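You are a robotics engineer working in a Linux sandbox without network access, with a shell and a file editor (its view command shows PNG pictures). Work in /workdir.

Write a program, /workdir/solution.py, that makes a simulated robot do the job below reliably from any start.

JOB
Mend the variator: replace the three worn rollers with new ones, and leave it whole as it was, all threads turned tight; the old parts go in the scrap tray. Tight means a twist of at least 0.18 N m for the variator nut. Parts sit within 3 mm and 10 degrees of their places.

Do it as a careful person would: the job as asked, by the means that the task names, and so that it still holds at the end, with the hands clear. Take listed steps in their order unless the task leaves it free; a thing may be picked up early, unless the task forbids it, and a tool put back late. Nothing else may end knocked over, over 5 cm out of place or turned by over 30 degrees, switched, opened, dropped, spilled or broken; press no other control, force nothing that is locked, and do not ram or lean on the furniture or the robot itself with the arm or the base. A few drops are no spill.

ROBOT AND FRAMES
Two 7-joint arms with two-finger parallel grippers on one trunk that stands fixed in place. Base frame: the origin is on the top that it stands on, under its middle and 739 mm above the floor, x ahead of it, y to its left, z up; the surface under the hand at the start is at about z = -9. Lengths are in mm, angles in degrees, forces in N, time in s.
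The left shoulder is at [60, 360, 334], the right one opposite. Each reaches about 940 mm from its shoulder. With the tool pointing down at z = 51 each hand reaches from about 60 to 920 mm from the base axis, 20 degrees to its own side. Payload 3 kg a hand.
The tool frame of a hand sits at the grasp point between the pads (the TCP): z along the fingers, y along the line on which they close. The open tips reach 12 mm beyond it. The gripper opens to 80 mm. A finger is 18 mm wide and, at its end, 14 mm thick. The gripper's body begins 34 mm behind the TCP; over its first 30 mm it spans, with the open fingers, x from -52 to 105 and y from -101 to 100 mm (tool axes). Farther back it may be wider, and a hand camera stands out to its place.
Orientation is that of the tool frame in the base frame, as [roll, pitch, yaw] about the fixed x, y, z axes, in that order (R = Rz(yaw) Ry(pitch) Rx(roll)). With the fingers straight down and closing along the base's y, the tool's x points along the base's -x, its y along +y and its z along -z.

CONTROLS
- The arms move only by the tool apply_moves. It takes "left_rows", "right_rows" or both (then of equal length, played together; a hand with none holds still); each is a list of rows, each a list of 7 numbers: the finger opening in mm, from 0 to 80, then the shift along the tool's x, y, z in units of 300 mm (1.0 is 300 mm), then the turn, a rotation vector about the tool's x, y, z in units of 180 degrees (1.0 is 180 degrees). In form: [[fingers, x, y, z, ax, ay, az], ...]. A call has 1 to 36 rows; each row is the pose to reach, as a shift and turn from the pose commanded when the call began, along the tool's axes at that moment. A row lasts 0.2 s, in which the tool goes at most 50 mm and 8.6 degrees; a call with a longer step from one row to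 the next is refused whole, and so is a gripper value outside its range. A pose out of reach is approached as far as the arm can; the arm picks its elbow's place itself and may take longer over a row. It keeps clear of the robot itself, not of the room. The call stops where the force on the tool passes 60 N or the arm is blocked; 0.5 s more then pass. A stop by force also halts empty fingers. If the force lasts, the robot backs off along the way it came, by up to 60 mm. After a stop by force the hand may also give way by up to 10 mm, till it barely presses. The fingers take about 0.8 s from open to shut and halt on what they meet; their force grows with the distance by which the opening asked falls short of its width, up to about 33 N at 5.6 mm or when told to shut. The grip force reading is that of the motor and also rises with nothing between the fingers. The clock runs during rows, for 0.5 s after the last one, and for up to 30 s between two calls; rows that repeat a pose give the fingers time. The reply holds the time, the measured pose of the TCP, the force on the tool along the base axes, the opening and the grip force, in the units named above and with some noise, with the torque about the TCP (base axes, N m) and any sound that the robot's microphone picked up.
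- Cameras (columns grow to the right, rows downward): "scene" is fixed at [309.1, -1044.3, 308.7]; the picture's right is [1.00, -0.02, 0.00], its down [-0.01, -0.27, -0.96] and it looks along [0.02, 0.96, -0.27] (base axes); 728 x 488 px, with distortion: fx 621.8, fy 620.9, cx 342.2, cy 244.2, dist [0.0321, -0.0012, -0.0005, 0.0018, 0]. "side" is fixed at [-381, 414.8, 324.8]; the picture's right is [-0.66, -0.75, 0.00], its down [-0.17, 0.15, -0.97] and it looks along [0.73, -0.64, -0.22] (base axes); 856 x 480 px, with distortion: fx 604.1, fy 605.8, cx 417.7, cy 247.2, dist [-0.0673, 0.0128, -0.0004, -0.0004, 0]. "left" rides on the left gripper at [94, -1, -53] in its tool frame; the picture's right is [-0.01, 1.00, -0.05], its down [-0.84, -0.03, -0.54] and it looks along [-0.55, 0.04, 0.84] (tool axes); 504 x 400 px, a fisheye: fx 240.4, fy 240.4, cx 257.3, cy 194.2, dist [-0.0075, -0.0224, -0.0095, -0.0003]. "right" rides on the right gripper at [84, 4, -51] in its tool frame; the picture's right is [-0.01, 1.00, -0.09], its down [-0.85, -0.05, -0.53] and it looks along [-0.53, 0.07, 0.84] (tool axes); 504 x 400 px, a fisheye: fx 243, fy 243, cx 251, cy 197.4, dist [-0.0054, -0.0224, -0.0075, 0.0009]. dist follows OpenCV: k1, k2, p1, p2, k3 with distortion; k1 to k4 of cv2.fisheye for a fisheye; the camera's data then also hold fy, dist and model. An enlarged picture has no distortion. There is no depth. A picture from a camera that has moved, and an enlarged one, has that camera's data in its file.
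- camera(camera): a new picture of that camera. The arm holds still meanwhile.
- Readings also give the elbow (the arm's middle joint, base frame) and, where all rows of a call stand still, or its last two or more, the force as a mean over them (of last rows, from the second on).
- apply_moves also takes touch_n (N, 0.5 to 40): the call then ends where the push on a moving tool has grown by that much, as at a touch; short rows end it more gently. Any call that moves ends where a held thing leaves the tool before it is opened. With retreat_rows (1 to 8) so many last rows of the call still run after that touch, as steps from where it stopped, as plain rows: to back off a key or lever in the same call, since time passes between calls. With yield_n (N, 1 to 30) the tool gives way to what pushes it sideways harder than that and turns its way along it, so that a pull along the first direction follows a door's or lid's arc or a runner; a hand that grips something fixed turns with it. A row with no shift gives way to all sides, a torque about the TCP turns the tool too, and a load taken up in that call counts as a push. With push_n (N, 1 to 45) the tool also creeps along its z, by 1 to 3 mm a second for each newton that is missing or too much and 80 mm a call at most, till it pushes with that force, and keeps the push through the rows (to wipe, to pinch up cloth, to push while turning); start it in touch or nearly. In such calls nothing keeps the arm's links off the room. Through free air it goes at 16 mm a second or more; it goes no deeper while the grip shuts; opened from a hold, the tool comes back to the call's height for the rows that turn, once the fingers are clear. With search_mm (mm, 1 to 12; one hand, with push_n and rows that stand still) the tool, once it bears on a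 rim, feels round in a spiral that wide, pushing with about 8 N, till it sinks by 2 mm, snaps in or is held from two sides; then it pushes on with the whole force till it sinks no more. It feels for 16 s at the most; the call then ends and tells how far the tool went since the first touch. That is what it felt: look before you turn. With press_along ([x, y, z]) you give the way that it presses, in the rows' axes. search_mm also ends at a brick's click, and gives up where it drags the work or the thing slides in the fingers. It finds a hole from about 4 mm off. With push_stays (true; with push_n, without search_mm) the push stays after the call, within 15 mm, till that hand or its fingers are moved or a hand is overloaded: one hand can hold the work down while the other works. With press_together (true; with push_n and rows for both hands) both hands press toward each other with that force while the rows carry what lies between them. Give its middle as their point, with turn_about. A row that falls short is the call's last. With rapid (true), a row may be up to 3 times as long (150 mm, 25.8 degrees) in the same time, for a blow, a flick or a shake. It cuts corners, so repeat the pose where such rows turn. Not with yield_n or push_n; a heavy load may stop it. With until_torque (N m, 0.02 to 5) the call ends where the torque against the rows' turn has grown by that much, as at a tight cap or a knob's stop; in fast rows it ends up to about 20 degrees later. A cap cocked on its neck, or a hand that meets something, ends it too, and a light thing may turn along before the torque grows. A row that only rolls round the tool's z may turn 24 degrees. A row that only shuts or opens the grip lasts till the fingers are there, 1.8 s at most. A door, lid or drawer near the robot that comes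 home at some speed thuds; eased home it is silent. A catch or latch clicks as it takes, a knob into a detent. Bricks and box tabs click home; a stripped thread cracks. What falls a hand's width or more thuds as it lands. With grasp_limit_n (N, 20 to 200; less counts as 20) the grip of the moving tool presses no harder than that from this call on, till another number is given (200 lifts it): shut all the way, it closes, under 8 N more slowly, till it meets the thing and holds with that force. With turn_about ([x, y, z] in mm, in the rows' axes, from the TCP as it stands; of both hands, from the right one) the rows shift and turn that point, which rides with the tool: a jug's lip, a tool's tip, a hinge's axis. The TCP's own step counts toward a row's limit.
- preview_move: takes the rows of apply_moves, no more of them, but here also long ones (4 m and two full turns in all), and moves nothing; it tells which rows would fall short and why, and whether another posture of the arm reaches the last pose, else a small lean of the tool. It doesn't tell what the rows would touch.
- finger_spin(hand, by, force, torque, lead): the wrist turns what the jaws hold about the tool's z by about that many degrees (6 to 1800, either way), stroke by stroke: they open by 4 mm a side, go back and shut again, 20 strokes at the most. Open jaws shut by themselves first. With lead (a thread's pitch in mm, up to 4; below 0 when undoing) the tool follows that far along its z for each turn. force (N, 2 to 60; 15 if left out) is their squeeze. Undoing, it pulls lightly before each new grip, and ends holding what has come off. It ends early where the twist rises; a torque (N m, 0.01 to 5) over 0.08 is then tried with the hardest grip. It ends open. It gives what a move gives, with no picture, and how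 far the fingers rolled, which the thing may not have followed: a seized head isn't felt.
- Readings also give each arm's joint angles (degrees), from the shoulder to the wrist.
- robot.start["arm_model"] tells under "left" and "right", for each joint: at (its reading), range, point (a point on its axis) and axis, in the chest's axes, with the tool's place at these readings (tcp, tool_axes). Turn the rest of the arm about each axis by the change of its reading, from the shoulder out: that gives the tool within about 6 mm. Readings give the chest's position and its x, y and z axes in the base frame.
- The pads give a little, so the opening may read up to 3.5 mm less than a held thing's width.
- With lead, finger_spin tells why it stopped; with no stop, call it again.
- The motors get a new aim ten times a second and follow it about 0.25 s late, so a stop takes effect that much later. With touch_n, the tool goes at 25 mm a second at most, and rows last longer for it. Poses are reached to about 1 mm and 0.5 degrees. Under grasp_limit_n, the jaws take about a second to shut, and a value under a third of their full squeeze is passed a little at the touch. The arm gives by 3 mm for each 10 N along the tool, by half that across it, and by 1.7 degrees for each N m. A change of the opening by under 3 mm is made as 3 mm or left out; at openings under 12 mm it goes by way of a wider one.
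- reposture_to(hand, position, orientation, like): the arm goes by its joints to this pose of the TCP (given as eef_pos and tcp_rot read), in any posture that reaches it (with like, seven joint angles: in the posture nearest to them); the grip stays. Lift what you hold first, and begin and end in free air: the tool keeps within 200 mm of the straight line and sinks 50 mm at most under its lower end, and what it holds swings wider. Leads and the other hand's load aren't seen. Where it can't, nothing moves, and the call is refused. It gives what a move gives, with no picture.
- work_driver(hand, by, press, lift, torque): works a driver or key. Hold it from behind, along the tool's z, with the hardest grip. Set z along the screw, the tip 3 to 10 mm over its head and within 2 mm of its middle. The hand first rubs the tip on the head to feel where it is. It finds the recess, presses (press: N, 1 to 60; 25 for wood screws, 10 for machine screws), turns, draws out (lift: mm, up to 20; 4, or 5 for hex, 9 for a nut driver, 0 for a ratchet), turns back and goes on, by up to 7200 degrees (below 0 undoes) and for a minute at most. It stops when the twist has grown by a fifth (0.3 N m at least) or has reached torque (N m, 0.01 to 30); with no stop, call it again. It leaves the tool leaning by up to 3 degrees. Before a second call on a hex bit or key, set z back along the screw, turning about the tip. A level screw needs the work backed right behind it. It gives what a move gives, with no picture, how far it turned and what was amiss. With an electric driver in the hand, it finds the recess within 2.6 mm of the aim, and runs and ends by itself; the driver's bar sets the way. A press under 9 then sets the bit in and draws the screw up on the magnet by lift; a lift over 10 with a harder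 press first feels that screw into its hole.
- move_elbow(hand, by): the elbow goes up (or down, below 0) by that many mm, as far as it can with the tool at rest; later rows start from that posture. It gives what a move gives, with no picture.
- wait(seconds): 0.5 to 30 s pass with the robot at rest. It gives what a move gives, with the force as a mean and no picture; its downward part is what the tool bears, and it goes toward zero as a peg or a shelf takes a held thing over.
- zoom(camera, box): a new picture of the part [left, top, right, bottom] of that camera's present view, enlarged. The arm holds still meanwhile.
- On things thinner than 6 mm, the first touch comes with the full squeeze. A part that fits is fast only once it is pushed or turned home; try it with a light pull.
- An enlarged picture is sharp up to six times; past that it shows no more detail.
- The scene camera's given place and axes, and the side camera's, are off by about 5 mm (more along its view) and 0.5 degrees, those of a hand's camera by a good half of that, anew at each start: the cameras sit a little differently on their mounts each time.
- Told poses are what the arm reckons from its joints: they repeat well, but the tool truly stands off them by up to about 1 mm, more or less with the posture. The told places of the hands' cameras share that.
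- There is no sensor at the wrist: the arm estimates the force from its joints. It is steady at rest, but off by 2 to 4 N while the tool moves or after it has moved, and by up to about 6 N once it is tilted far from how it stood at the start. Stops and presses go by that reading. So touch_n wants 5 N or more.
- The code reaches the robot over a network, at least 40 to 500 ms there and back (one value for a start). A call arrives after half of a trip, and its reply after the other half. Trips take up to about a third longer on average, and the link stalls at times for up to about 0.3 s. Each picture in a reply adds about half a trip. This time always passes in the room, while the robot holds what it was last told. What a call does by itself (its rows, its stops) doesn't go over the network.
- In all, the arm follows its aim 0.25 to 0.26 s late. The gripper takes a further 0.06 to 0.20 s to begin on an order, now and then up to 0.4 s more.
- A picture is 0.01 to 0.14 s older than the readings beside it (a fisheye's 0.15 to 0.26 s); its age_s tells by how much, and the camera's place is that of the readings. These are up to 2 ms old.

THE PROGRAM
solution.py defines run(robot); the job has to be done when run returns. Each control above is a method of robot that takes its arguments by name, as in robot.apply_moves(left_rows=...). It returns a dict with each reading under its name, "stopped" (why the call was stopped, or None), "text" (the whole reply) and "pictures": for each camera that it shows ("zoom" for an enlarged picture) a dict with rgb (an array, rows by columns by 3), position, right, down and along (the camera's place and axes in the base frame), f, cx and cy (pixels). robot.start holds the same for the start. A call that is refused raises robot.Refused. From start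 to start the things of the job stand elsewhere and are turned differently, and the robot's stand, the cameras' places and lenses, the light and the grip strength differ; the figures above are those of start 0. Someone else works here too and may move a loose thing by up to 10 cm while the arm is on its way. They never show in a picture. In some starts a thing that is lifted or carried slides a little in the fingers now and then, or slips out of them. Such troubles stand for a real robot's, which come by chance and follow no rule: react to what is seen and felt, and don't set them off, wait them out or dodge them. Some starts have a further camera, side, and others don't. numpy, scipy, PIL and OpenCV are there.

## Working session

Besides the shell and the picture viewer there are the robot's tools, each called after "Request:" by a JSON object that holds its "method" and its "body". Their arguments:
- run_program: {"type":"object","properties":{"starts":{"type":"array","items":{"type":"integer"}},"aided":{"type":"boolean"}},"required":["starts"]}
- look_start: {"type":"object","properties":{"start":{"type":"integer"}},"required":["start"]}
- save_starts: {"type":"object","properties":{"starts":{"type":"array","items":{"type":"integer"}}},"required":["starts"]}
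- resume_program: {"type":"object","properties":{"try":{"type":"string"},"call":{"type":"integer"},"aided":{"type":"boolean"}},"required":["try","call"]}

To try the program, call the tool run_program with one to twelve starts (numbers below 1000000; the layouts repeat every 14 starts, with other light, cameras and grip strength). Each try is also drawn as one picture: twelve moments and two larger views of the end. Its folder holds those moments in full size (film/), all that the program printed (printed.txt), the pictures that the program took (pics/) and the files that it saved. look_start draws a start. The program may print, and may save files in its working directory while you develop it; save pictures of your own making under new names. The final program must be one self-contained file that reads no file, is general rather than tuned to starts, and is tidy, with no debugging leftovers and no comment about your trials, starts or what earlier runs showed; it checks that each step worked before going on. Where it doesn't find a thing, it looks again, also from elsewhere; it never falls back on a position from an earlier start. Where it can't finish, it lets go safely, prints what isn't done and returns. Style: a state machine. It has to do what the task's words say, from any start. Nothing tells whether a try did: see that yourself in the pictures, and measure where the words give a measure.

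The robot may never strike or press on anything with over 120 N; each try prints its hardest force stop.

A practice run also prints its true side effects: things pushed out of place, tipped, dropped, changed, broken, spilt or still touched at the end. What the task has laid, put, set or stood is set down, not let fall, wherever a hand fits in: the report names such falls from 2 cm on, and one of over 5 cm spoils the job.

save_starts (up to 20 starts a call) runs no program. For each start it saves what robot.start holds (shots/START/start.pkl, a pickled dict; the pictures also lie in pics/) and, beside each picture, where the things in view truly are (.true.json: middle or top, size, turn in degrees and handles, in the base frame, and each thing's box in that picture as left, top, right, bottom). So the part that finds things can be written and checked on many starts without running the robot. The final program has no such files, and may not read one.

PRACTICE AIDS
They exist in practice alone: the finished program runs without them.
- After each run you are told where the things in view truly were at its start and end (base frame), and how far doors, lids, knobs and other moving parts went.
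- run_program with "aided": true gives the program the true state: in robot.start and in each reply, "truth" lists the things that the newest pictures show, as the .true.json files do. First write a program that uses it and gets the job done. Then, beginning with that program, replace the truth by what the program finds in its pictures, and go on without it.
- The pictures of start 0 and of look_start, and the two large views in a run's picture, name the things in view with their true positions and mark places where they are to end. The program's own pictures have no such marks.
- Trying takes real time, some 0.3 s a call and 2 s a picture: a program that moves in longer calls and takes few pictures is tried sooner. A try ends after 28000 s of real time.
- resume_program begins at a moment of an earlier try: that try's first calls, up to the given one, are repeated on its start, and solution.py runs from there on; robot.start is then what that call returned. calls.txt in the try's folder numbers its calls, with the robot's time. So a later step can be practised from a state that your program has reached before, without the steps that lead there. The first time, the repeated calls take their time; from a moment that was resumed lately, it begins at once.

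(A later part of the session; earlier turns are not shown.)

```bash
cd /workdir && python3 dev/st.py 035 | head -80
```

```text
== 133 slid m OPEN 3X hunt fetc seat insp fetc lay fetc seat insp fetc seat [329 SEAT_ROLLER: left arm was held up] [330 The new was dropped.] hunt fetc seat insp 3P N slid [601 Done: va]
== 137 slid m OPEN 3X 3S fetc put fetc lay fetc lay fetc lay fetc lay fetc lay fetc lay fetc lay fetc lay fetc lay fetc lay [539 LAY_DOWN: left arm was held up] [540 The gear was dropped.] rumm hunt fetc lay fetc lay fetc [662 FETCH: fingers met something beside gear] fetc lay fetc [699 FETCH: fingers met something beside gear] fetc lay [726 LAY_DOWN: gear has slipped out of fingers] [727 The gear was dropped.] +++[855 Not done]
== 138 m OPEN 3X 3S 3P N [566 Done: va]
== 139 slid m OPEN 3X 3S 3P N slid [556 Done: va]
== 140 slid m OPEN 3X 3S 3P N slid [566 Done: va]
== 141 m OPEN 3X 3S 3P N [548 TIGHTEN: nut is not tight yet] tigh [585 Done: va]
== 142 slid m OPEN 3X hunt fetc seat insp fetc lay fetc seat insp fetc seat insp 3P N slid [599 Done: va]
== 143 slid m OPEN 3X hunt fetc seat insp fetc lay fetc seat insp fetc seat insp 3P N slid [610 Done: va]
== 144 m OPEN 3X hunt fetc seat insp fetc lay fetc seat insp fetc seat insp 3P N [586 Done: va]
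== 145 m slid OPEN 3X 3S fetc put [378 PUT_ON: plate does not go into its place] put [413 PUT_ON: plate does not go into its place] lay 3P N [656 Done: va]
== 146 slid m OPEN 3X 3S 3P N slid [577 Done: va]
== 147 slid m OPEN 3X hunt fetc seat insp fetc lay fetc seat insp fetc seat insp 3P N slid [586 Done: va]
```

```bash
cd /workdir && cat dev/p3_job.py
```

```text
# ------------------------------------------------------------------------------ the bench

LEFT_SPACE = ((300, -160, 190), (370, 120, 400))
RIGHT_SPACE = ((330, -680, 200), (520, -400, 600))
RIGHT_REST = pointing((500, -670, 550), -35)
RIGHT_BASE, LEFT_BASE, TRUNK = (60, -360), (60, 360), (0, 0)
# Zones: the least distances from those three, and the greatest from the left arm's base.
WORK_ZONE = (420, 340, 260, 668)        # the hand can lean to all sides
PARK_ZONE = (305, 285, 195, 720)        # the hand can stand upright
REACH_ZONE = (100, 120, 70, 885)        # the hand can get there somehow
LOOKOUTS = (((320, -90, 470), 0), ((340, 110, 430), -30), ((330, -230, 380), -10))
BENCH_MIDDLE, BENCH_HALF = (280, -100), 520


def in_zone(points, zone, margin=0.0):
    """Whether these places lie in a zone, by some margin."""
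    distances = np.linalg.norm(points[..., None, :2] - (LEFT_BASE, RIGHT_BASE, TRUNK), axis=-1)
    return (distances > np.add(zone[:3], margin)).all(-1) & (distances[..., 0] < zone[3] - margin)


def box(size, margin=0.0):
    """The corners of a box that stands on the origin."""
    x, y = size[0] / 2 + margin, size[1] / 2 + margin
    return np.array(list(itertools.product((-x, x), (-y, y), (0, size[2]))))


def within(place, pose, size, margin=0.0):
    """Whether a place lies over a box."""
    return all(abs(pose.inverse().place(place)[:2]) < np.divide(size[:2], 2) + margin)


class Bench:
    """A map of where the table and the board are bare, and of where tall things may stand."""

    CELL = 2.0

    def __init__(self, wide, close, board, variator, tray, design):
        self.board, self.design = board, design
        frame = Pose((*BENCH_MIDDLE, board.p[2]))
        table = Chart(wide, frame, BENCH_HALF, self.CELL)
        top = Chart(close, frame.raised(design.board[2]), BENCH_HALF, self.CELL)
        wide.hide(variator.place(np.vstack([box(design.foot, 10), 1.15 * design.bulk])))
        behind_variator = table.open & ~wide.shows(wide.pixels(table.points))
        self.points = table.points
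        on_board = self.under(board.place(box(design.board)))
        wood = (self.under(board.place(box(design.board, 40))) & ~on_board
                | self.under(variator.place(box(design.foot, 60))) & ~behind_variator)
        low = self.plain(table, wood, 0.2) | behind_variator | on_board
        self.bare = [low & ~on_board, self.plain(top, on_board, 0.5) & on_board]
        known = behind_variator | self.under(board.place(box(design.board, 12)))
        if tray:
            known |= self.under(tray.place(box(TRAY_SIZE, 18)))
        marks = self.broad((table.contrast() > 0.11) & table.open & ~known, 6)
        self.tall = self.broad(~self.broad(~self.broad(~low & ~known, 30) & ~marks, 150), 40)

    def broad(self, mask, width):
        """The parts of a mask that are at least this wide."""
        square = np.ones((int(width / self.CELL) | 1,) * 2)
        return cv2.morphologyEx(mask.astype(np.uint8), cv2.MORPH_OPEN, square) > 0

    @staticmethod
    def plain(chart, region, tolerance):
        """The cells that have the colour which is usual in a region."""
        change = np.log((chart.rgb + 4) / (np.median(chart.rgb[region & chart.open], axis=0) + 4))
        light = change.mean(2, keepdims=True)
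        return ((np.linalg.norm(change - light, axis=2) < tolerance) & chart.open
                & (abs(light[..., 0] + 0.2) < 0.7) & (chart.contrast() < 0.13))

    def draw(self, shape, points):
        mask = np.zeros(shape, np.float32)
        cells = np.rint(points[:, :2] / self.CELL).astype(np.int32)
        return cv2.fillConvexPoly(mask, cv2.convexHull(cells), 1)

    def under(self, outline):
        """The cells under an outline."""
        return self.draw(self.points.shape[:2], outline - self.points[0, 0]) > 0

    def avoids(self, mask, outline):
        """For each cell whether an outline, with its origin there, keeps off the masked cells."""
        reach = math.ceil(np.abs(outline[:, :2]).max() / self.CELL)
        kernel = self.draw((2 * reach + 1,) * 2, outline + reach * self.CELL)
        return cv2.filter2D(mask.astype(np.float32), -1, kernel) < 0.5

    def ground(self, place):
        """The point of the table or the board at a place."""
        inside = within(place, self.board, self.design.board)
        return np.array([*place[:2], self.board.p[2] + inside * self.design.board[2]])

    def is_tall(self, place):
        return self.tall[self.under(place + drum(3, 0, 0))].any()

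    def shun(self, place):
        self.bare = [bare & ~self.under(place + drum(15, 0, 0)) for bare in self.bare]

    def nearest(self, cells, place):
        places = self.points[cells]
        return self.ground(places[np.linalg.norm(places - place, axis=1).argmin()])

    def work_place(self, variator, others, margin):
        """The nearest free place at which all of the variator's seats are in reach."""
        taken = np.any([~self.bare[0]] + [self.under(item.outline(20)) for item in others], axis=0)
        free = (self.avoids(taken, box(self.design.foot, 5) @ variator.R.T)
                & self.avoids(self.tall, drum(110, 0, 0)) & in_zone(self.points, WORK_ZONE, margin + 8))
        return Pose(self.nearest(free, variator.p), variator.R) if free.any() else None

    def spots(self, part, variator, others, squeeze=0):
        """Free places for a part, the nearest to the variator first; their yaw is the hand's.

        Where there is none, the margins are squeezed.
        """
        taken = self.under(variator.place(box(self.design.foot, 20 - squeeze)))
        for item in others:
            taken |= self.under(item.room())
        tall = self.tall | self.under(variator.place(self.design.bulk))
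        spots = []
        for yaw in (-70, -25, -115, 20, -160):
            hand = Pose(R=about("z", yaw))
            room = Item(part.name, part, Pose(), yaw=yaw).room(6 - squeeze / 3)
            free = (np.logical_or(*(self.avoids(taken | ~bare, room) for bare in self.bare))
                    & self.avoids(tall, hand.place(box((162, 202, 0), 12 - squeeze) - (29, 0, 0)))
                    & in_zone(self.points, PARK_ZONE, -2 * squeeze) & (self.points[..., 0] > 120))
            if free.any():
                spots.append(hand.shifted(self.nearest(free, variator.p)))
        if not spots and squeeze < 14:
            return self.spots(part, variator, others, squeeze + 7)
        return sorted(spots, key=lambda spot: apart(spot.p, variator.p) + abs(spot.yaw + 60))


# -------------------------------------------------------------------------------- the job

WORN, NEW = "worn roller", "new roller"
WORN_COUNT = 3
CLEAR = 135.0           # height over the table at which a loaded hand clears the variator
LEAN = 28.0             # with this lean the pads' corners fit beside a seated roller
TIP_BACK, TIP_OVER = 22.0, 43.0     # from one of these leans to the other, a roller is laid flat
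STROKE = 240.0          # turn of the wrist between two grips on the nut
PRESS = 14.0            # aiming this much too low keeps the variator from turning with the nut
TWIST = 0.18            # N m; a tight nut
SIDEWAYS = ((0, 0.9, 0), (0, -0.9, 0))      # nudges: along the tool's x and y, and about its z
AROUND = ((1.6, 0, 0), (-1.6, 0, 0), (0, 1.6, 0), (0, -1.6, 0))
TURNED = ((0, 0, 1), (0, 0, -1), (0, 0, 2), (0, 0, -2))
PATIENCE = 4            # how often the job puts up with the same setback


class State(Enum):
    """The job's states. Each is carried out by the method of Job that has its name."""
    MAKE_ROOM = auto()
    SURVEY = auto()
    SLIDE_NEAR = auto()
    MEASURE = auto()
    UNDO_NUT = auto()
    TAKE_OFF = auto()
    LAY_DOWN = auto()
    INSPECT = auto()
    EXTRACT = auto()
    FIND_TRAY = auto()
    SCRAP = auto()
    COUNT_SCRAP = auto()
    RUMMAGE = auto()
    HUNT = auto()
    FETCH = auto()
    SEAT_ROLLER = auto()
    PUT_ON = auto()
    START_NUT = auto()
    RUN_DOWN_NUT = auto()
    TIGHTEN = auto()
    SLIDE_BACK = auto()
    RECOVER = auto()
    DONE = auto()


@dataclass(eq=False)
class Item:
    """A part off the variator. While it is held, its pose is in the tool's frame."""
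    kind: str
    part: Part
    pose: Pose
    misses: int = 0
    yaw: float = None       # the hand's, when it laid the part down

    @property
    def middle(self):
        return self.pose.place(UP * self.part.height / 2)

    def outline(self, margin=0.0):
        return self.part.outline(self.pose, margin)

    def room(self, margin=6.0):
        """The outline of a lying thing and of the fingers that will take it."""
        fingers = box((18, self.part.width + 36, 0), margin)
        yaws = range(0, 180, 30) if self.yaw is None else [self.yaw]
        return np.vstack([self.outline(margin)]
                         + [Pose(self.pose.p, about("z", yaw)).place(fingers) for yaw in yaws])


class Job:
    """What is known of the work, the choice of the next state, and the states themselves."""

    def __init__(self, robot):
        self.arm = Arm(robot, "left", LEFT_SPACE)
        self.idle_arm = Arm(robot, "right", RIGHT_SPACE)
        self.design, self.table, self.measured = Design(1.0), -5.0, False
        self.variator = self.home = self.tray = self.bench = None
        self.placed = False         # the variator has been brought to where it is worked on
        self.margin = 0.0           # by which that place lies within the hand's reach
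        self.level = len(STACK)     # how many parts are on the shaft
        self.seats = dict.fromkeys(SEATS)       # what lies in each seat
        self.cream = None           # the colour of a good roller
        self.held, self.lying, self.last_seen = None, [], None
        self.scrapped = []          # where the worn rollers lie, from the middle of the tray
        self.astray = None          # the kind of thing that may have fallen onto the variator
        self.mirages = []           # places where something only looked like a part from afar
        self.inspected = self.counted = self.nut_down = self.jammed = self.tight = False

    def next_state(self):
        if gap(self.idle_arm.pose, RIGHT_REST)[0] > 30:
            return State.MAKE_ROOM
        if not self.variator or not self.bench:
            return State.SURVEY
        if self.held:
            return self.state_for_load()
        if self.tight:
            return State.SLIDE_BACK if max(gap(self.variator, self.home)) > 20 else State.DONE
        if not self.placed and not in_zone(self.variator.p, WORK_ZONE, self.margin):
            return State.SLIDE_NEAR
        if not self.measured:
            return State.MEASURE
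        if not self.tray and len(self.scrapped) < WORN_COUNT:
            return State.FIND_TRAY
        if self.astray:
            return State.RUMMAGE
        if self.strays():
            return State.FETCH
        if WORN in self.missing() and not self.counted:
            return State.COUNT_SCRAP
        if self.missing():
            return State.HUNT
        if self.renewed and not self.jammed:
            if self.level < len(STACK):
                return State.FETCH
            return State.TIGHTEN if self.nut_down else State.RUN_DOWN_NUT
        if self.level:
            return State.UNDO_NUT if self.level == len(STACK) else State.TAKE_OFF
        if not self.inspected:
            return State.INSPECT
        return State.EXTRACT if self.seats_with(WORN) else State.FETCH

    def state_for_load(self):
        if self.held.kind == WORN:
            return State.SCRAP if self.tray else State.FIND_TRAY
        if self.held.kind != self.wanted() or self.held.misses > 1:
            return State.LAY_DOWN
        if self.held.kind == NEW:
            by_its_ends = self.arm.width < self.design.roller_length + 1
            return State.SEAT_ROLLER if by_its_ends else State.LAY_DOWN
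        if self.held.pose.tilt < 176:
            return State.LAY_DOWN
        return State.START_NUT if self.held.kind == "nut" else State.PUT_ON

    def seats_with(self, *kinds):
        return [angle for angle in SEATS if self.seats[angle] in kinds]

    @property
    def renewed(self):
        return self.inspected and len(self.seats_with(NEW)) == len(SEATS)

    def strays(self):
        """The things that lie on top of the variator."""
        return [item for item in self.lying
                if apart(item.middle, self.variator.p) < 65 and item.middle[2] > self.table + 35]

    def wanted(self):
        """The kind of thing to pick up from the bench next, if any."""
        if self.renewed:
            return STACK[self.level] if self.level < len(STACK) else None
        if self.inspected and not self.seats_with(WORN):
            return WORN if len(self.scrapped) < WORN_COUNT else NEW
        return None

    def missing(self):
        """The kinds of thing that should lie on the bench, but whose place is not known."""
        return [kind for kind in (*STACK[self.level:], self.wanted())
                if kind and all(item.kind != kind for item in self.lying)]

    # Looking

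    def look(self, points=None):
        """A view past what the hand holds."""
        view = self.arm.look(points)
        if self.held:
            view.hide(self.arm.pose.place(self.held.outline(2)))
        return view

    def lookouts(self):
        """Views of the whole bench, from one place after another."""
        for eye, yaw in LOOKOUTS:
            with suppress(OutOfReach):
                self.arm.travel([[pointing(eye, yaw, 33, self.arm.mount.p)]], 0)
                yield self.look()

    def on_table(self, view, pose):
        """The pose on the table that looks the same in a view, but for its size."""
        eye = view.camera.p
        share = (self.table - eye[2]) / (pose.p[2] - eye[2])
        return Pose(eye + share * (pose.p - eye), about("z", pose.yaw))

    def find_blue(self, wide, shape, size, hole=0.0):
        """The pose of a thing with a blue foot, and a close view of it."""
        for score, rough in find_slabs(wide, (*BENCH_MIDDLE, self.table), BENCH_HALF,
                                       BLUE, size, hole, count=3):
            if score > 0.3:
                close = self.look(rough.place(box((*size[:2], 50), 20)))
                guesses = [guess.turned("z", quarter + turn) for guess in close.at_any_size(rough)
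                           for quarter in (0, 90, 180, 270) for turn in (0, -2, 2, -4, 4)]
                score, pose = match(close, shape, guesses, 14, (3, 3, 10, 1, 1, 3), cell=0.8)
                if score > 0.5:
                    return self.on_table(close, pose), close
        return None, None

    def sight_variator(self):
        """Brings the variator's pose up to date from where the hand is; gives the view."""
        view = self.look(self.variator.place(drum(85, 10, 60)))
        places, play = ([self.variator], 0.3) if self.measured else (view.at_any_size(self.variator), 8)
        turns = range(-44, 45, 2) if self.measured else range(-8, 9, 2)
< truncated lines 327-794 >
...4):
                score, pose = refine([view], part.shape, pose, LOOSE)
                if (score > 0.55 and within(pose.p, tray, TRAY_SIZE, -8)
                        and self.stuff(view, part, pose) == WORN
                        and all(apart(pose.p - tray.p, place) > 13 for place in places)):
                    places.append(pose.p - tray.p)
        self.scrapped, self.counted = max(self.scrapped, places, key=len), True

    def rummage(self):
        """Looks from all sides for a thing that may have fallen onto the variator."""
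        kind, views = self.astray, []
        self.arm.jaws(80)
        for turn in (110, 0, -110):
            views.append(self.visit_shaft(self.arm.easy_yaw(self.variator.p) + turn))
        self.astray = None
        if kind == STACK[self.level] and self.sight_on_shaft(kind):
            self.level += 1
            return
        item = self.find_stray(views, kind)
        if item and self.seat_of(item) is not None:
            self.seats[self.seat_of(item)] = kind
        elif item:
            self.lying.append(item)

    def as_item(self, kind, pose):
        """A thing whose axis is the pose's z; a roller counts as lying or as standing."""
        item, roller = Item(kind, self.design.parts.get(kind, self.design.standing_roller), pose), self.design.roller
        if kind in STACK or pose.tilt < 45:
            return item
        axes = about("z", heading(pose.R[:, 2]) - 90) @ about("x", 90 - pose.tilt)
        return Item(kind, roller, roller.around(item.middle, axes))

    def is_known(self, item):
        """Whether a thing is at the place of one that is accounted for."""
        seats = [self.variator @ self.design.seat(angle) for angle in self.seats_with(WORN, NEW)]
        others = self.lying + [Item(NEW, self.design.roller, seat) for seat in seats]
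        in_stack = apart(item.middle, self.variator.p) < 6 and item.pose.p[2] < self.table + item.part.seat - 2
        return in_stack or any(np.linalg.norm(item.middle - other.middle) < 11 for other in others)

    def find_stray(self, views, kind):
        """The thing of a kind that these views show loose on or by the variator, if any."""
        design, part = self.design, self.design.parts.get(kind, self.design.standing_roller)
        for view, angle in itertools.product(views, self.seats_with(kind)):
            view.discount(design.roller.shape, self.variator @ design.seat(angle))
        fits = []
        layers = ((7 + part.height / 2, 115, 30), (46, 50, 60), (56, 50, 60), (66, 50, 60))
        for view, (height, radius, tilt) in itertools.product(views, layers):
            guesses = part.tumbled(self.variator.p + UP * height, tilt if kind in STACK else 90)
            for pose in search(view, part.shape, guesses, radius, 1.0, count=8, spacing=10):
                if self.has_colour(view, self.as_item(kind, pose)):
                    score, pose = refine([view], part.shape, search(view, part.shape, part.turns(pose), 2, 0.5)[0], LOOSE)
                    if score > 0.35 and not self.is_known(self.as_item(kind, pose)):
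                        score, pose = triangulate(view, views, part.shape, pose)
                        fits.append((score, self.as_item(kind, pose)))
        for angle in self.seats_with(None) * (kind not in STACK):
            score, pose = refine(views, design.roller.shape, self.variator @ design.seat(angle), (3, 3, 2, 1, 1, 3))
            fits.append((score + 0.08, Item(kind, design.roller, pose)))
        fits = [(score, item) for score, item in fits if not self.is_known(item)
                and sum(self.has_colour(view, item) for view in views) > 1]
        self.fits = fits
        score, item = max(fits, key=lambda fit: fit[0], default=(0, None))
        return item if score > 0.55 else None

    def glimpse(self, kind, place):
        """The thing of a kind that, from afar, seems to lie at a place; or None."""
        design, ground = self.design, Pose(self.bench.ground(place))
        forms = [design.parts[kind]] if kind in STACK else [design.roller, design.standing_roller]
        view = self.look(forms[0].outline(ground, forms[0].radius + 5))
        for part in forms:
            score, pose = match(view, part.shape, part.turns(ground), part.radius, ON_GROUND)
            item = Item(kind, part, pose.levelled())
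            if score > 0.55 and self.has_colour(view, item):
                return item
        return None

    def hunt(self):
        """Looks over the bench for a kind of thing whose place is not known."""
        kind = self.missing()[0]
        near = self.bench.board.p if self.last_seen is None or kind == NEW else self.last_seen
        radius = self.design.parts.get(kind, self.design.roller).radius
        count = len(self.seats_with(None)) if kind == NEW else 1
        self.arm.jaws(80)
        glimpsed = []
        for wide in self.lookouts():
            earlier = list(glimpsed)
            places = find_blobs(wide, (*BENCH_MIDDLE, self.table + 12), BENCH_HALF, radius, 24)
            for place in sorted(places, key=lambda place: apart(place, near)):
                if (any(apart(place, item.middle) < item.part.radius + 4 for item in self.lying)
                        or any(apart(place, mirage) < 15 for mirage in self.mirages)
                        or apart(place, self.variator.p) < 60 or not in_zone(place, REACH_ZONE)
                        or self.tray and within(place, self.tray, TRAY_SIZE)):
                    continue
                item = self.glimpse(kind, place)
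                if item:
                    glimpsed.append(item.middle)
                    if not self.bench.is_tall(place) or any(apart(item.middle, p) < 5 for p in earlier):
                        self.lying.append(item)
                        count -= 1
                if not count:
                    break
            if kind not in self.missing():
                return
        self.astray, self.mirages = kind, []
        raise Setback(f"the {kind} is not in sight")

    def fetch(self):
        """Picks up the thing that is in the way, or else the one that is wanted next."""
        def ease(item):
            ways = self.ways_to_take(item)
            return -item.misses, -ways[0][1] if ways else -99, apart(item.pose.p, LEFT_BASE)

        item = max(self.strays() or [item for item in self.lying if item.kind == self.wanted()], key=ease)
        for _ in range(3):
            ways, before = self.ways_to_take(item), replace(item)
            if not ways:
                print("  no way")
                break
            hover = self.table + np.interp(apart(before.middle, LEFT_BASE), (200, 320), (75, CLEAR))
            try:
                tool, width, play = ways[self.arm.travel([[way[0].raised(50), way[0]] for way in ways], hover)]
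            except OutOfReach:
                break
            self.arm.jaws(width + play)
            if not self.sight_lying(item, 12):
                break
            turn = nearest_turn(item.pose.yaw - before.pose.yaw, 0, item.part.period)
            if (np.linalg.norm(item.middle - before.middle) < 6 and abs(turn) < 12
                    and item.pose.R[:, 2] @ before.pose.R[:, 2] > 0.99):
                item.misses += 1
                self.grasp(item, Pose(item.middle, about("z", turn)) @ tool.shifted(-before.middle), width, play, 22)
                self.lying.remove(item)
                self.lift(item, 30, self.way_out(item))
                return
        self.lying.remove(item)
        self.mirages.append(item.middle)
        self.last_seen = item.middle
        self.astray = item.kind if apart(item.middle, self.variator.p) < 110 else None
        raise Setback(f"the {item.kind} is not to be had where it was seen")

    def way_out(self, item):
        """The shift that frees a thing from under the variator's overhanging parts."""
        outward = (item.middle - self.variator.p) * (1, 1, 0)
        over = [radius for radius, bottom, _ in self.design.variator[self.level].solids
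                if self.table + bottom > item.middle[2]]
        lack = max(over, default=-math.inf) + item.part.radius + 3 - np.linalg.norm(outward)
        return outward / np.linalg.norm(outward) * lack + UP * 2 if lack > 0 else np.zeros(3)

    def seat_roller(self):
        """Lowers the held roller into an empty seat, as far as the fingers fit."""
        angle = self.seats_with(None)[0]
        seat = self.visit_seat(angle)
        self.sight_load()
        goal = pointing(seat.p + UP * self.held.part.height / 2, seat.yaw, LEAN, self.held.middle * (1, 0, 1))
        lowest = pointing(seat.p + UP * 15 * self.design.scale, seat.yaw, LEAN, PAD_CORNER)
        if lowest.p[2] > goal.p[2] + 7:
            self.held.misses += 2
            raise Setback("the roller sits too high in the fingers")
        self.insert(goal.at_height(max(goal.p[2], lowest.p[2])), 16, 1.8, SIDEWAYS)
        self.seats[angle], self.inspected = NEW, False
        self.let_go(4, 85)

    def put_on(self):
        """Puts the held part on the shaft."""
        arm, item, part = self.arm, self.held, self.held.part
        yaw = nearest_turn(self.variator.yaw + facing(item.pose.inverse()), self.work_yaw(), part.period)
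        self.visit_shaft(yaw, back=30 if item.kind == "plate" else 0)
        height = self.design.shaft_top - 5
        in_line = self.line_up()
        self.insert(in_line.raised(height), 18, 3.4, AROUND)
        if item.kind == "plate":
            self.insert(in_line.raised(part.seat + 12), height - part.seat - 12, 2.8, 2 * SIDEWAYS)
            height = part.seat + 12
        self.insert(in_line.raised(part.seat - 1.5), height - part.seat + 1.5, 2.8 if item.kind == "plate" else 11.5, TURNED)
        self.let_go(8, self.table + CLEAR - arm.pose.p[2])
        self.level += 1
        self.top_part(yaw)

    def start_nut(self):
        """Sets the held nut on the shaft, and turns it till it withstands a light pull."""
        arm, nut = self.arm, self.held
        yaw = nearest_turn(self.variator.yaw + facing(nut.pose.inverse()),
                           arm.easy_yaw(self.variator.p) + STROKE / 2, nut.part.period)
        self.visit_shaft(yaw)
        on_shaft = self.lower(self.line_up().raised(self.design.shaft_top - 5), 18) < 6.5
        self.check_load()
        nut.misses += 1
        if not on_shaft:
            raise Setback("the nut does not go onto the shaft")
        arm.roll(STROKE, 1 + self.design.pitch * STROKE / 360)
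        if arm.creep(arm.pose.raised(7), step=1):
            raise Setback("the nut's thread does not take")
        self.let_go(8, self.table + CLEAR - arm.pose.p[2])
        self.level += 1

    def run_down_nut(self):
        """Screws the nut down stroke by stroke, till it is just short of the washer."""
        nut = self.grip_nut(STROKE / 2)
        turn = 360 * (nut.pose.p[2] - self.table - nut.part.seat - 0.5) / self.design.pitch
        while turn > 20:
            stroke, turn = min(turn, STROKE), turn - STROKE
            if not self.arm.roll(stroke, self.design.pitch * stroke / 360, until_torque=2 * TWIST):
                break
            if turn > 20:
                self.regrip_nut(nut, STROKE)
        self.arm.jaws(nut.part.width + 8.5)
        self.nut_down = True

    def tighten(self):
        """Presses the variator on the table by its nut, and turns the nut slowly till it is tight.

        It is tight when the wrist reads the twist, or when its flats force the jaws apart.
        """
        arm, stiff = self.arm, False
        nut = self.grip_nut(STROKE / 2)
        width, first = arm.width, len(arm.torques) - 7
        arm.roll(0.4, PRESS, step=0.1)
        for _ in range(int(STROKE / 6)):
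            ran = arm.roll(6, self.design.pitch * 6 / 360, step=3)
            twists = arm.torques[first:] - np.percentile(arm.torques[first:], 35)
            stiff = arm.width > width + 1 or any(
                twists[-count:].mean() > TWIST + 0.3 / math.sqrt(count) for count in (3, 5, 8, 12))
            if stiff or not ran:
                break
        arm.roll(0.4, -PRESS * ran, step=0.1)
        arm.jaws(nut.part.width + 8.5)
        self.nut_down = self.top_part(facing(arm.pose)).pose.p[2] < self.table + nut.part.seat + 1.2
        self.tight, self.jammed = stiff and self.nut_down, stiff and not self.nut_down
        if not self.tight:
            raise Setback("the nut jams" if self.jammed else "the nut is not tight yet")

    def slide_back(self):
        """Slides the variator back to where it stood."""
        self.slide_to(self.home.at_height(self.table))

    def recover(self):
        """Takes stock of what the hand holds, and draws it clear."""
        arm = self.arm
        arm.jaws(arm.opening)
        if self.held and arm.width < 5:
            print(f"The {self.held.kind} was dropped.")
            self.astray = self.held.kind if apart(arm.pose.p, self.variator.p) < 200 else None
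            self.held, self.last_seen, self.counted = None, arm.pose.p, False
        if not self.held and not arm.opening:
            arm.jaws(min(arm.width + 7, 80))
        top = arm.approach(arm.pose, arm.headroom)[1]
        if arm.reaches([top]):
            arm.move(top, step=6)

    def undone(self):
        """What is still to do."""
        steps = {"the worn rollers are not all in the scrap tray": len(self.scrapped) >= WORN_COUNT,
                 "the new rollers are not all in their seats": self.renewed,
                 f"not back on the shaft: {', '.join(STACK[self.level:])}": self.level == len(STACK),
                 "the nut is not tightened": self.tight}
        return [step for step, done in steps.items() if not done]

    def leave(self):
        """Takes the hand clear, after laying down what it may still hold."""
        unloading = (self.lay_down, self.recover, self.lay_down, self.set_down)
        for step in (self.recover, *unloading, self.arm.retreat):
            try:
                if self.held or step in (self.recover, self.arm.retreat):
                    step()
            except (Setback, self.arm.robot.Refused) as setback:
                print(f"LEAVE: {setback}")

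    def set_down(self):
        """Lowers the load where it is till something bears it, and lets go."""
        self.arm.creep(self.arm.pose.at_height(self.table), step=2)
        self.let_go(8, 55)


def run(robot):
    job, setbacks = Job(robot), Counter()
    state = job.next_state()
    for _ in range(200):
        if state is State.DONE or max(setbacks.values(), default=0) > PATIENCE:
            break
        print(state.name)
        try:
            getattr(job, state.name.lower())()
            state = job.next_state()
        except (Setback, robot.Refused) as setback:
            print(f"{state.name}: {setback}")
            setbacks[state, str(setback)] += 1
            state = State.RECOVER
    job.leave()
    print(f"Not done: {'; '.join(job.undone())}." if job.undone() else "Done: the variator is mended.")
```

```bash
cd /workdir && cat dev/lf.sh; dev/lf.sh 035_start137 340 460 200 | head -150
```

```text
#!/bin/bash
# lf.sh RUN FROM TO : full log between two call numbers
awk -v a=$2 -v b=$3 '/^  #/{n=substr($1,2)+0} n>=a && n<=b' /workdir/runs/$1/log.txt | sed -E "s/ \([0-9.]+s\)//; s/ +/ /g; s/\[ /[/g; s/J\[[^]]*\]//; s/\{'touch_n': 7.0\}/T/; s/stopped in row ([0-9]+) \(left hand\): the force on the tool changed.*/STOP\1/; s/ l apply/ a/; s/ t[0-9.]+ / /; s/sight_//; s/score //" | cut -c1-${4:-170}
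 #340 v52 m68 load<line_up 0.74 at [278.4 -98.8 142.4] off [-0.1 0.3 0.2] yaw -86.0 tilt 0.6
 #341 a5 [259.8 -75.2 116.5] y-49.8 l-0.4 w24.8 F[-0.3 0.4 -0.2] Mz0.04  
 #342 a3 [259.9 -75. 113. ] y-49.8 l-0.3 w24.8 F[-0.5 0.1 -0.1] Mz0.11  T 
 #343 a3 [259.8 -75. 109.4] y-49.8 l-0.4 w24.8 F[-0.3 -0.8 -0.3] Mz0.11  T 
 #344 a3 [260.1 -75.1 105.5] y-50.2 l-0.1 w24.8 F[-1.3 0. -0.3] Mz0.04  T 
 #345 a3 [259.9 -75.9 102. ] y-49.7 l-0.1 w24.8 F[-1.6 0.2 -0.2] Mz0.1  T 
 #346 a3 [259.9 -74.9 97.8] y-49.7 l-0.1 w24.8 F[-1.5 -0.1 -1.4] Mz0.1  T 
 #347 a2 [259.8 -74.7 98.6] y-50.2 l-0.5 w24.8 F[-1.4 0.1 -1.1] Mz0.0  
 #348 a3 [259.7 -75.4 94.6] y-49.7 l-0.1 w24.8 F[-1.4 -0.2 -1. ] Mz0.02  T 
 #349 a3 [259.9 -75.6 91.1] y-49.7 l-0.1 w24.8 F[-1. -0.2 -1.3] Mz0.01  T 
 #350 a3 [259.7 -75.2 86.5] y-50.2 l-0.5 w24.8 F[-0.9 -0.1 -0.8] Mz0.12  T 
 #351 a3 [259.6 -75.2 83.3] y-49.7 l-0.5 w24.8 F[-1.3 -0.6 -0.6] Mz-0.02  T 
 #352 a3 [260.2 -75.2 80. ] y-49.7 l-0.1 w24.8 F[-1.4 -0.4 -0.4] Mz0.1  T 
 #353 a3 [259.9 -75.4 75.4] y-50.2 l-0.1 w24.8 F[-1.4 -1.2 -0.7] Mz0.09  T 
 #354 a2 [260. -75.1 75.3] y-49.7 l-0.6 w24.8 F[-2. -3.7 -0.3] Mz0.09  
 #355 a3 [259.6 -75. 72.5] y-49.7 l-0.1 w24.8 F[-1.8 -1.3 -1.1] Mz0.13  T 
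 #356 a3 [259.7 -74.9 69. ] y-49.7 l-0.1 w24.8 F[-3. -1.5 -0.3] Mz0.05  T 
 #357 a3 [259.3 -75. 65.1] y-50.2 l-0.1 w24.8 F[-3. -2.7 -0.8] Mz0.15  T 
 #358 a3 [260.1 -75.4 63.6] y-49.7 l-0.5 w24.8 F[-4.6 -0.3 3.8] Mz0.12  T 
 #359 a2 [260.1 -75.4 63.6] y-49.7 l-0.6 w33.8 F[-2.6 -2.1 1.5] Mz0.12  
 #360 a6 [260. -75.6 128.8] y-49.7 l-0.6 w33.8 F[-0.9 -0.9 0.4] Mz-0.07  
 #362 a7 [260.2 -75.2 130. ] y-50.1 l0.2 w33.8 F[-0.6 1.7 0.5] Mz-0.01  
 #363 v53 m69 variator<visit_shaft 0.76 at [259.8 -75.3 -4.8] off [0.3 0. -0. ] yaw -86.0 tilt 0.1
 #364 v54 m70 on_shaft<top_part 0.71 at [259.9 -75.3 45.4] off [0.1 -0. 0. ] yaw -85.9 tilt 0.0
 on shaft plate 0.16
FETCH
 #366 a15 [168.7 67.4 60.7] y19.8 l25.0 w33.8 F[-1. -0.6 -0.2] Mz0.22  
 #367 a2 [168.6 67.5 60.8] y19.8 l25.0 w44.8 F[-1.1 -0.4 -0.2] Mz0.23  
 #368 v55 m71 lying<fetch 0.69 at [170.1 67.6 -5.1] off [-0.2 -0.1 -0.4] yaw -7.6 tilt 0.2
 #369 a2 [168.6 67.5 60.8] y19.8 l25.0 w44.8 F[-1.2 -0.6 -0.2] Mz0.22  
 #370 a3 [169.6 67.2 33.6] y20.3 l24.7 w44.8 F[-0.6 -0.9 1. ] Mz0.06  
 #371 a6 [169.9 66.9 26. ] y19.7 l25.0 w44.8 F[-0.4 -0.2 0.6] Mz0.14  T 
 #372 a6 [169. 67.3 17.5] y19.7 l25.0 w44.8 F[-0.1 -0.8 -0.5] Mz0.13  T 
 #373 a5 [169.3 67.4 11.6] y20.1 l25.2 w44.8 F[1.4 0.3 0.2] Mz0.07  T 
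 #374 a2 [169.2 67.4 11.6] y20.1 l25.2 w36.1 F[1.3 0.1 0.5] Mz0.08  
 #375 a7 [168.8 67.5 41. ] y20.1 l25.2 w36.1 F[-1.1 -1.3 -1.2] Mz-0.02  
LAY_DOWN
 #377 a9 [169.4 68. 51.7] y20.2 l25.2 w36.1 F[-1.6 0.2 0.1] Mz0.28  
 #378 a3 [169.1 68. 35.1] y19.9 l25.2 w36.1 F[-0.9 -1. -0.9] Mz0.11  
 #379 a19 [169.5 67.3 11.6] y19.9 l25.1 w36.1 F[-0.3 0.7 -0.2] Mz0.25  T STOP19
 #380 a2 [169.5 67.3 11.6] y19.9 l25.1 w45.1 F[-0.2 0.4 0.1] Mz0.23  
 #381 a5 [169.5 67.3 66.7] y19.9 l25.1 w45.1 F[-0.8 1.3 -0.6] Mz0.16  
 #382 v56 m72 lying<lay_down 0.68 at [170.6 67.5 -5.4] off [0.3 -0.1 -0.6] yaw -7.7 tilt 0.4
FETCH
 #384 a9 [169.6 67.3 60.3] y19.9 l25.2 w45.1 F[-0.9 1. 0.1] Mz0.19  
 #385 a2 [169.5 67.4 60.4] y19.9 l25.1 w45.1 F[-0.6 1.1 0.1] Mz0.19  
 #386 v57 m73 lying<fetch 0.69 at [170.6 67.6 -5.5] off [0.1 0.1 -0.8] yaw -7.8 tilt 0.1
 #387 a2 [169.5 67.4 60.4] y19.9 l25.1 w45.1 F[-0.7 1. -0.1] Mz0.19  
 #388 a3 [169.8 67. 33.4] y19.9 l25.2 w45.1 F[-0.2 -1.4 0.2] Mz0.14  
 #389 a6 [170.1 67. 25.7] y19.9 l24.8 w45.1 F[-0.8 -1.2 0.9] Mz0.16  T 
 #390 a5 [169.4 67.6 18.2] y19.3 l24.9 w45.1 F[-1.4 -1.2 0.9] Mz0.16  T 
 #391 a5 [169.7 67.4 11.1] y19.8 l25.2 w45.1 F[-1.3 -1.5 1. ] Mz0.05  T 
 #392 a2 [169.6 67.5 11.1] y19.8 l25.2 w36.1 F[-1.2 -1.3 1.1] Mz0.05  
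 #393 a7 [169. 66.8 40.5] y19.8 l25.2 w36.1 F[-0.1 -0.6 -1.1] Mz0.1  
LAY_DOWN
 #395 a9 [169.5 69. 51.3] y19.8 l25.2 w36.1 F[-0.7 -0.1 0.1] Mz0.19  
 #396 a3 [169.7 67.9 35.5] y20.3 l24.9 w36.1 F[-0.2 -0.5 -0.3] Mz0.19  
 #397 a19 [169. 66.9 11.4] y20.3 l25.3 w36.1 F[-1.4 -0.8 0.9] Mz0.2  T STOP19
 #398 a2 [169. 66.9 11.3] y19.9 l25.3 w45.1 F[-1.4 -0.5 1.3] Mz0.17  
 #399 a5 [168.8 67.2 65.9] y19.9 l25.2 w45.1 F[-1.2 2.2 0.2] Mz0.19  
 #400 v58 m74 lying<lay_down 0.67 at [169.9 67.3 -5.5] off [0.3 0.4 -0.7] yaw -7.3 tilt 0.2
FETCH
 #402 a9 [169.1 67.3 61.1] y20.6 l25.1 w45.1 F[-0.9 0.5 0.9] Mz0.12  
 #403 a2 [169.1 67.3 61.2] y20.6 l25.1 w45.1 F[-0.9 0.6 0.8] Mz0.12  
 #404 v59 m75 lying<fetch 0.64 at [169.8 67.4 -5.5] off [0. 0.2 -0.8] yaw -7.2 tilt 0.3
 #405 a2 [169.1 67.3 61.2] y20.6 l25.1 w45.1 F[-0.9 0.6 0.7] Mz0.12  
 #406 a3 [169. 66.8 32.9] y20.1 l25.0 w45.1 F[-0.9 0.3 -0.2] Mz0.17  
 #407 a5 [169.2 66.8 25.9] y20.1 l25.0 w45.1 F[-1.3 -0.9 1. ] Mz0.22  T 
 #408 a6 [169. 66.9 18.4] y20.1 l25.0 w45.1 F[0.1 -0.9 1.4] Mz0.14  T 
 #409 a5 [168.8 67.4 10.8] y20.6 l25.0 w45.1 F[0.2 -0.4 0.8] Mz0.09  T 
 #410 a2 [168.7 67.6 10.8] y20.6 l25.0 w36.1 F[-0.1 -0.5 0.7] Mz0.09  
 #411 a7 [168.6 67.6 40.8] y20.6 l25.0 w36.1 F[-2.1 0. 0. ] Mz0.08  
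LAY_DOWN
 #413 a9 [168.8 68.3 50.5] y19.9 l25.0 w35.9 F[-0.2 0.7 -0.6] Mz0.21  
 #414 a3 [168.9 68. 34.5] y19.9 l25.0 w35.9 F[-0.5 -0.4 -0.8] Mz0.19  
 #415 a19 [169.4 68.1 11. ] y20.1 l24.7 w35.9 F[-1.6 -0.3 0.5] Mz0.21  T STOP19
 #416 a2 [169.5 68.2 11. ] y20.2 l25.1 w44.9 F[-2.1 0. -0.3] Mz0.16  
 #417 a5 [169. 68.4 66.1] y20.2 l25.1 w44.9 F[0.6 -0.2 -0.7] Mz0.15  
 #418 v60 m76 lying<lay_down 0.68 at [169.8 68.1 -5.2] off [-0.5 0.4 -0.4] yaw -3.8 tilt 0.2
FETCH
 #420 a9 [169.4 67.9 61. ] y23.7 l24.8 w44.9 F[-0.1 -0.8 0.3] Mz0.1  
 #421 a2 [169.3 67.8 61.1] y23.7 l24.8 w44.9 F[-0.2 -0.9 0.5] Mz0.09  
 #422 v61 m77 lying<fetch 0.66 at [169.8 68.2 -5.2] off [0.2 0.1 -0.5] yaw -3.8 tilt 0.3
 #423 a2 [169.3 67.8 61.1] y23.7 l24.8 w44.9 F[0. -0.7 0.8] Mz0.1  
 #424 a3 [169.1 68.1 32.8] y23.7 l25.1 w44.9 F[-0.9 -1.3 -1. ] Mz0.06  
 #425 a5 [169.3 67.4 26.1] y23.8 l25.1 w44.9 F[-1.7 -1.7 0.5] Mz0.17  T 
 #426 a6 [168.7 68. 18.1] y23.7 l24.7 w44.9 F[-2.1 -0.4 0.1] Mz0.15  T 
 #427 a5 [169.6 67.7 11.2] y23.2 l25.2 w44.9 F[-1.8 -0.1 1. ] Mz0.19  T 
 #428 a2 [169.6 67.8 11.2] y23.2 l25.2 w36.0 F[-1.6 -0.2 0.5] Mz0.19  
 #429 a8 [169.1 67.7 41.1] y23.2 l25.1 w36.0 F[0. -0.4 -1. ] Mz-0.01  
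LAY_DOWN
 #431 a9 [169.8 67.8 50.5] y20.3 l25.4 w36.0 F[0.3 -0.7 0.7] Mz0.26  
 #432 a3 [169.8 67.5 35.5] y20.2 l25.1 w36.0 F[0.9 -0.8 -0.2] Mz0.07  
 #433 a19 [170.5 66.9 11.1] y19.7 l25.1 w36.0 F[-0.3 -0.7 0.3] Mz0.07  T STOP19
 #434 a2 [170.9 67.9 11. ] y19.7 l25.1 w45.0 F[-0.7 0. 0.7] Mz0.07  
 #435 a5 [170.3 68.1 66. ] y19.7 l25.1 w45.0 F[-2.3 0.9 -0.6] Mz0.11  
 #436 v62 m78 lying<lay_down 0.64 at [170.9 67.3 -5.5] off [0.2 0.1 -0.7] yaw -7.2 tilt 0.3
FETCH
 #438 a9 [170.7 66.9 60.9] y20.2 l25.1 w45.0 F[-0.1 0.7 0.5] Mz0.12  
 #439 a2 [170.6 67. 61. ] y20.2 l25.0 w45.0 F[-0.4 0.8 0.4] Mz0.13  
 #440 v63 m79 lying<fetch 0.68 at [171. 67.3 -5.3] off [0.3 0. -0.5] yaw -7.3 tilt 0.2
 #441 a2 [170.7 67. 61. ] y20.2 l25.0 w45.0 F[-0.5 0.6 0.3] Mz0.13  
 #442 a3 [169.4 66.9 32.9] y20.2 l25.1 w45.0 F[0. 0.4 -1.5] Mz0.15  
 #443 a5 [170.4 65.9 26. ] y20.2 l25.0 w45.0 F[0.3 1. -0.8] Mz0.3  T 
 #444 a6 [170.3 67.5 18.1] y20.2 l25.1 w45.0 F[-0.3 0.3 -0.4] Mz0.2  T 
 #445 a5 [170.4 67.2 10.8] y20.2 l25.0 w45.0 F[-0.8 -0.2 0. ] Mz0.13  T 
 #446 a2 [170.3 67.4 10.8] y20.2 l25.0 w36.1 F[-0.9 -0.1 0. ] Mz0.13  
 #447 a7 [170.6 67.5 40.7] y20.2 l25.0 w36.1 F[0.9 0.4 -1.2] Mz0.11  
LAY_DOWN
 #449 a9 [168.8 67.9 50.6] y20.2 l25.0 w36.1 F[-1.7 0.7 -1.5] Mz0.19  
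 #450 a3 [169.6 68.4 35.3] y19.7 l25.0 w36.1 F[-1.2 0.5 -0.3] Mz0.24  
 #451 a19 [169.6 67.8 10.7] y20.2 l25.1 w36.1 F[-1. 0.7 -1.3] Mz0.34  T STOP18
 #452 a2 [169.6 67.8 10.7] y20.2 l25.1 w45.1 F[-1.1 0.7 -0.5] Mz0.3  
 #453 a5 [169.5 68.3 65.4] y20.2 l25.0 w45.1 F[-1.2 -3. -1.6] Mz0.03  
 #454 v64 m80 lying<lay_down 0.65 at [170.2 68. -5.4] off [0. 0.5 -0.6] yaw -7.3 tilt 0.4
FETCH
 #456 a9 [168.9 67.7 61.1] y20.2 l25.1 w45.1 F[-2.5 -0.4 -0.8] Mz0.08  
 #457 a2 [168.8 67.7 61.3] y20.2 l25.0 w45.1 F[-2.4 -0.6 -0.8] Mz0.07  
 #458 v65 m81 lying<fetch 0.69 at [170. 68.2 -4.9] off [-0. 0.2 -0.2] yaw -7.3 tilt 0.1
 #459 a2 [168.8 67.7 61.3] y20.2 l25.0 w45.1 F[-2.2 -0.4 -0.8] Mz0.08  
 #460 a3 [169.7 67.9 32.6] y20.2 l25.1 w45.1 F[-2.6 0. -0.3] Mz0.1  
```

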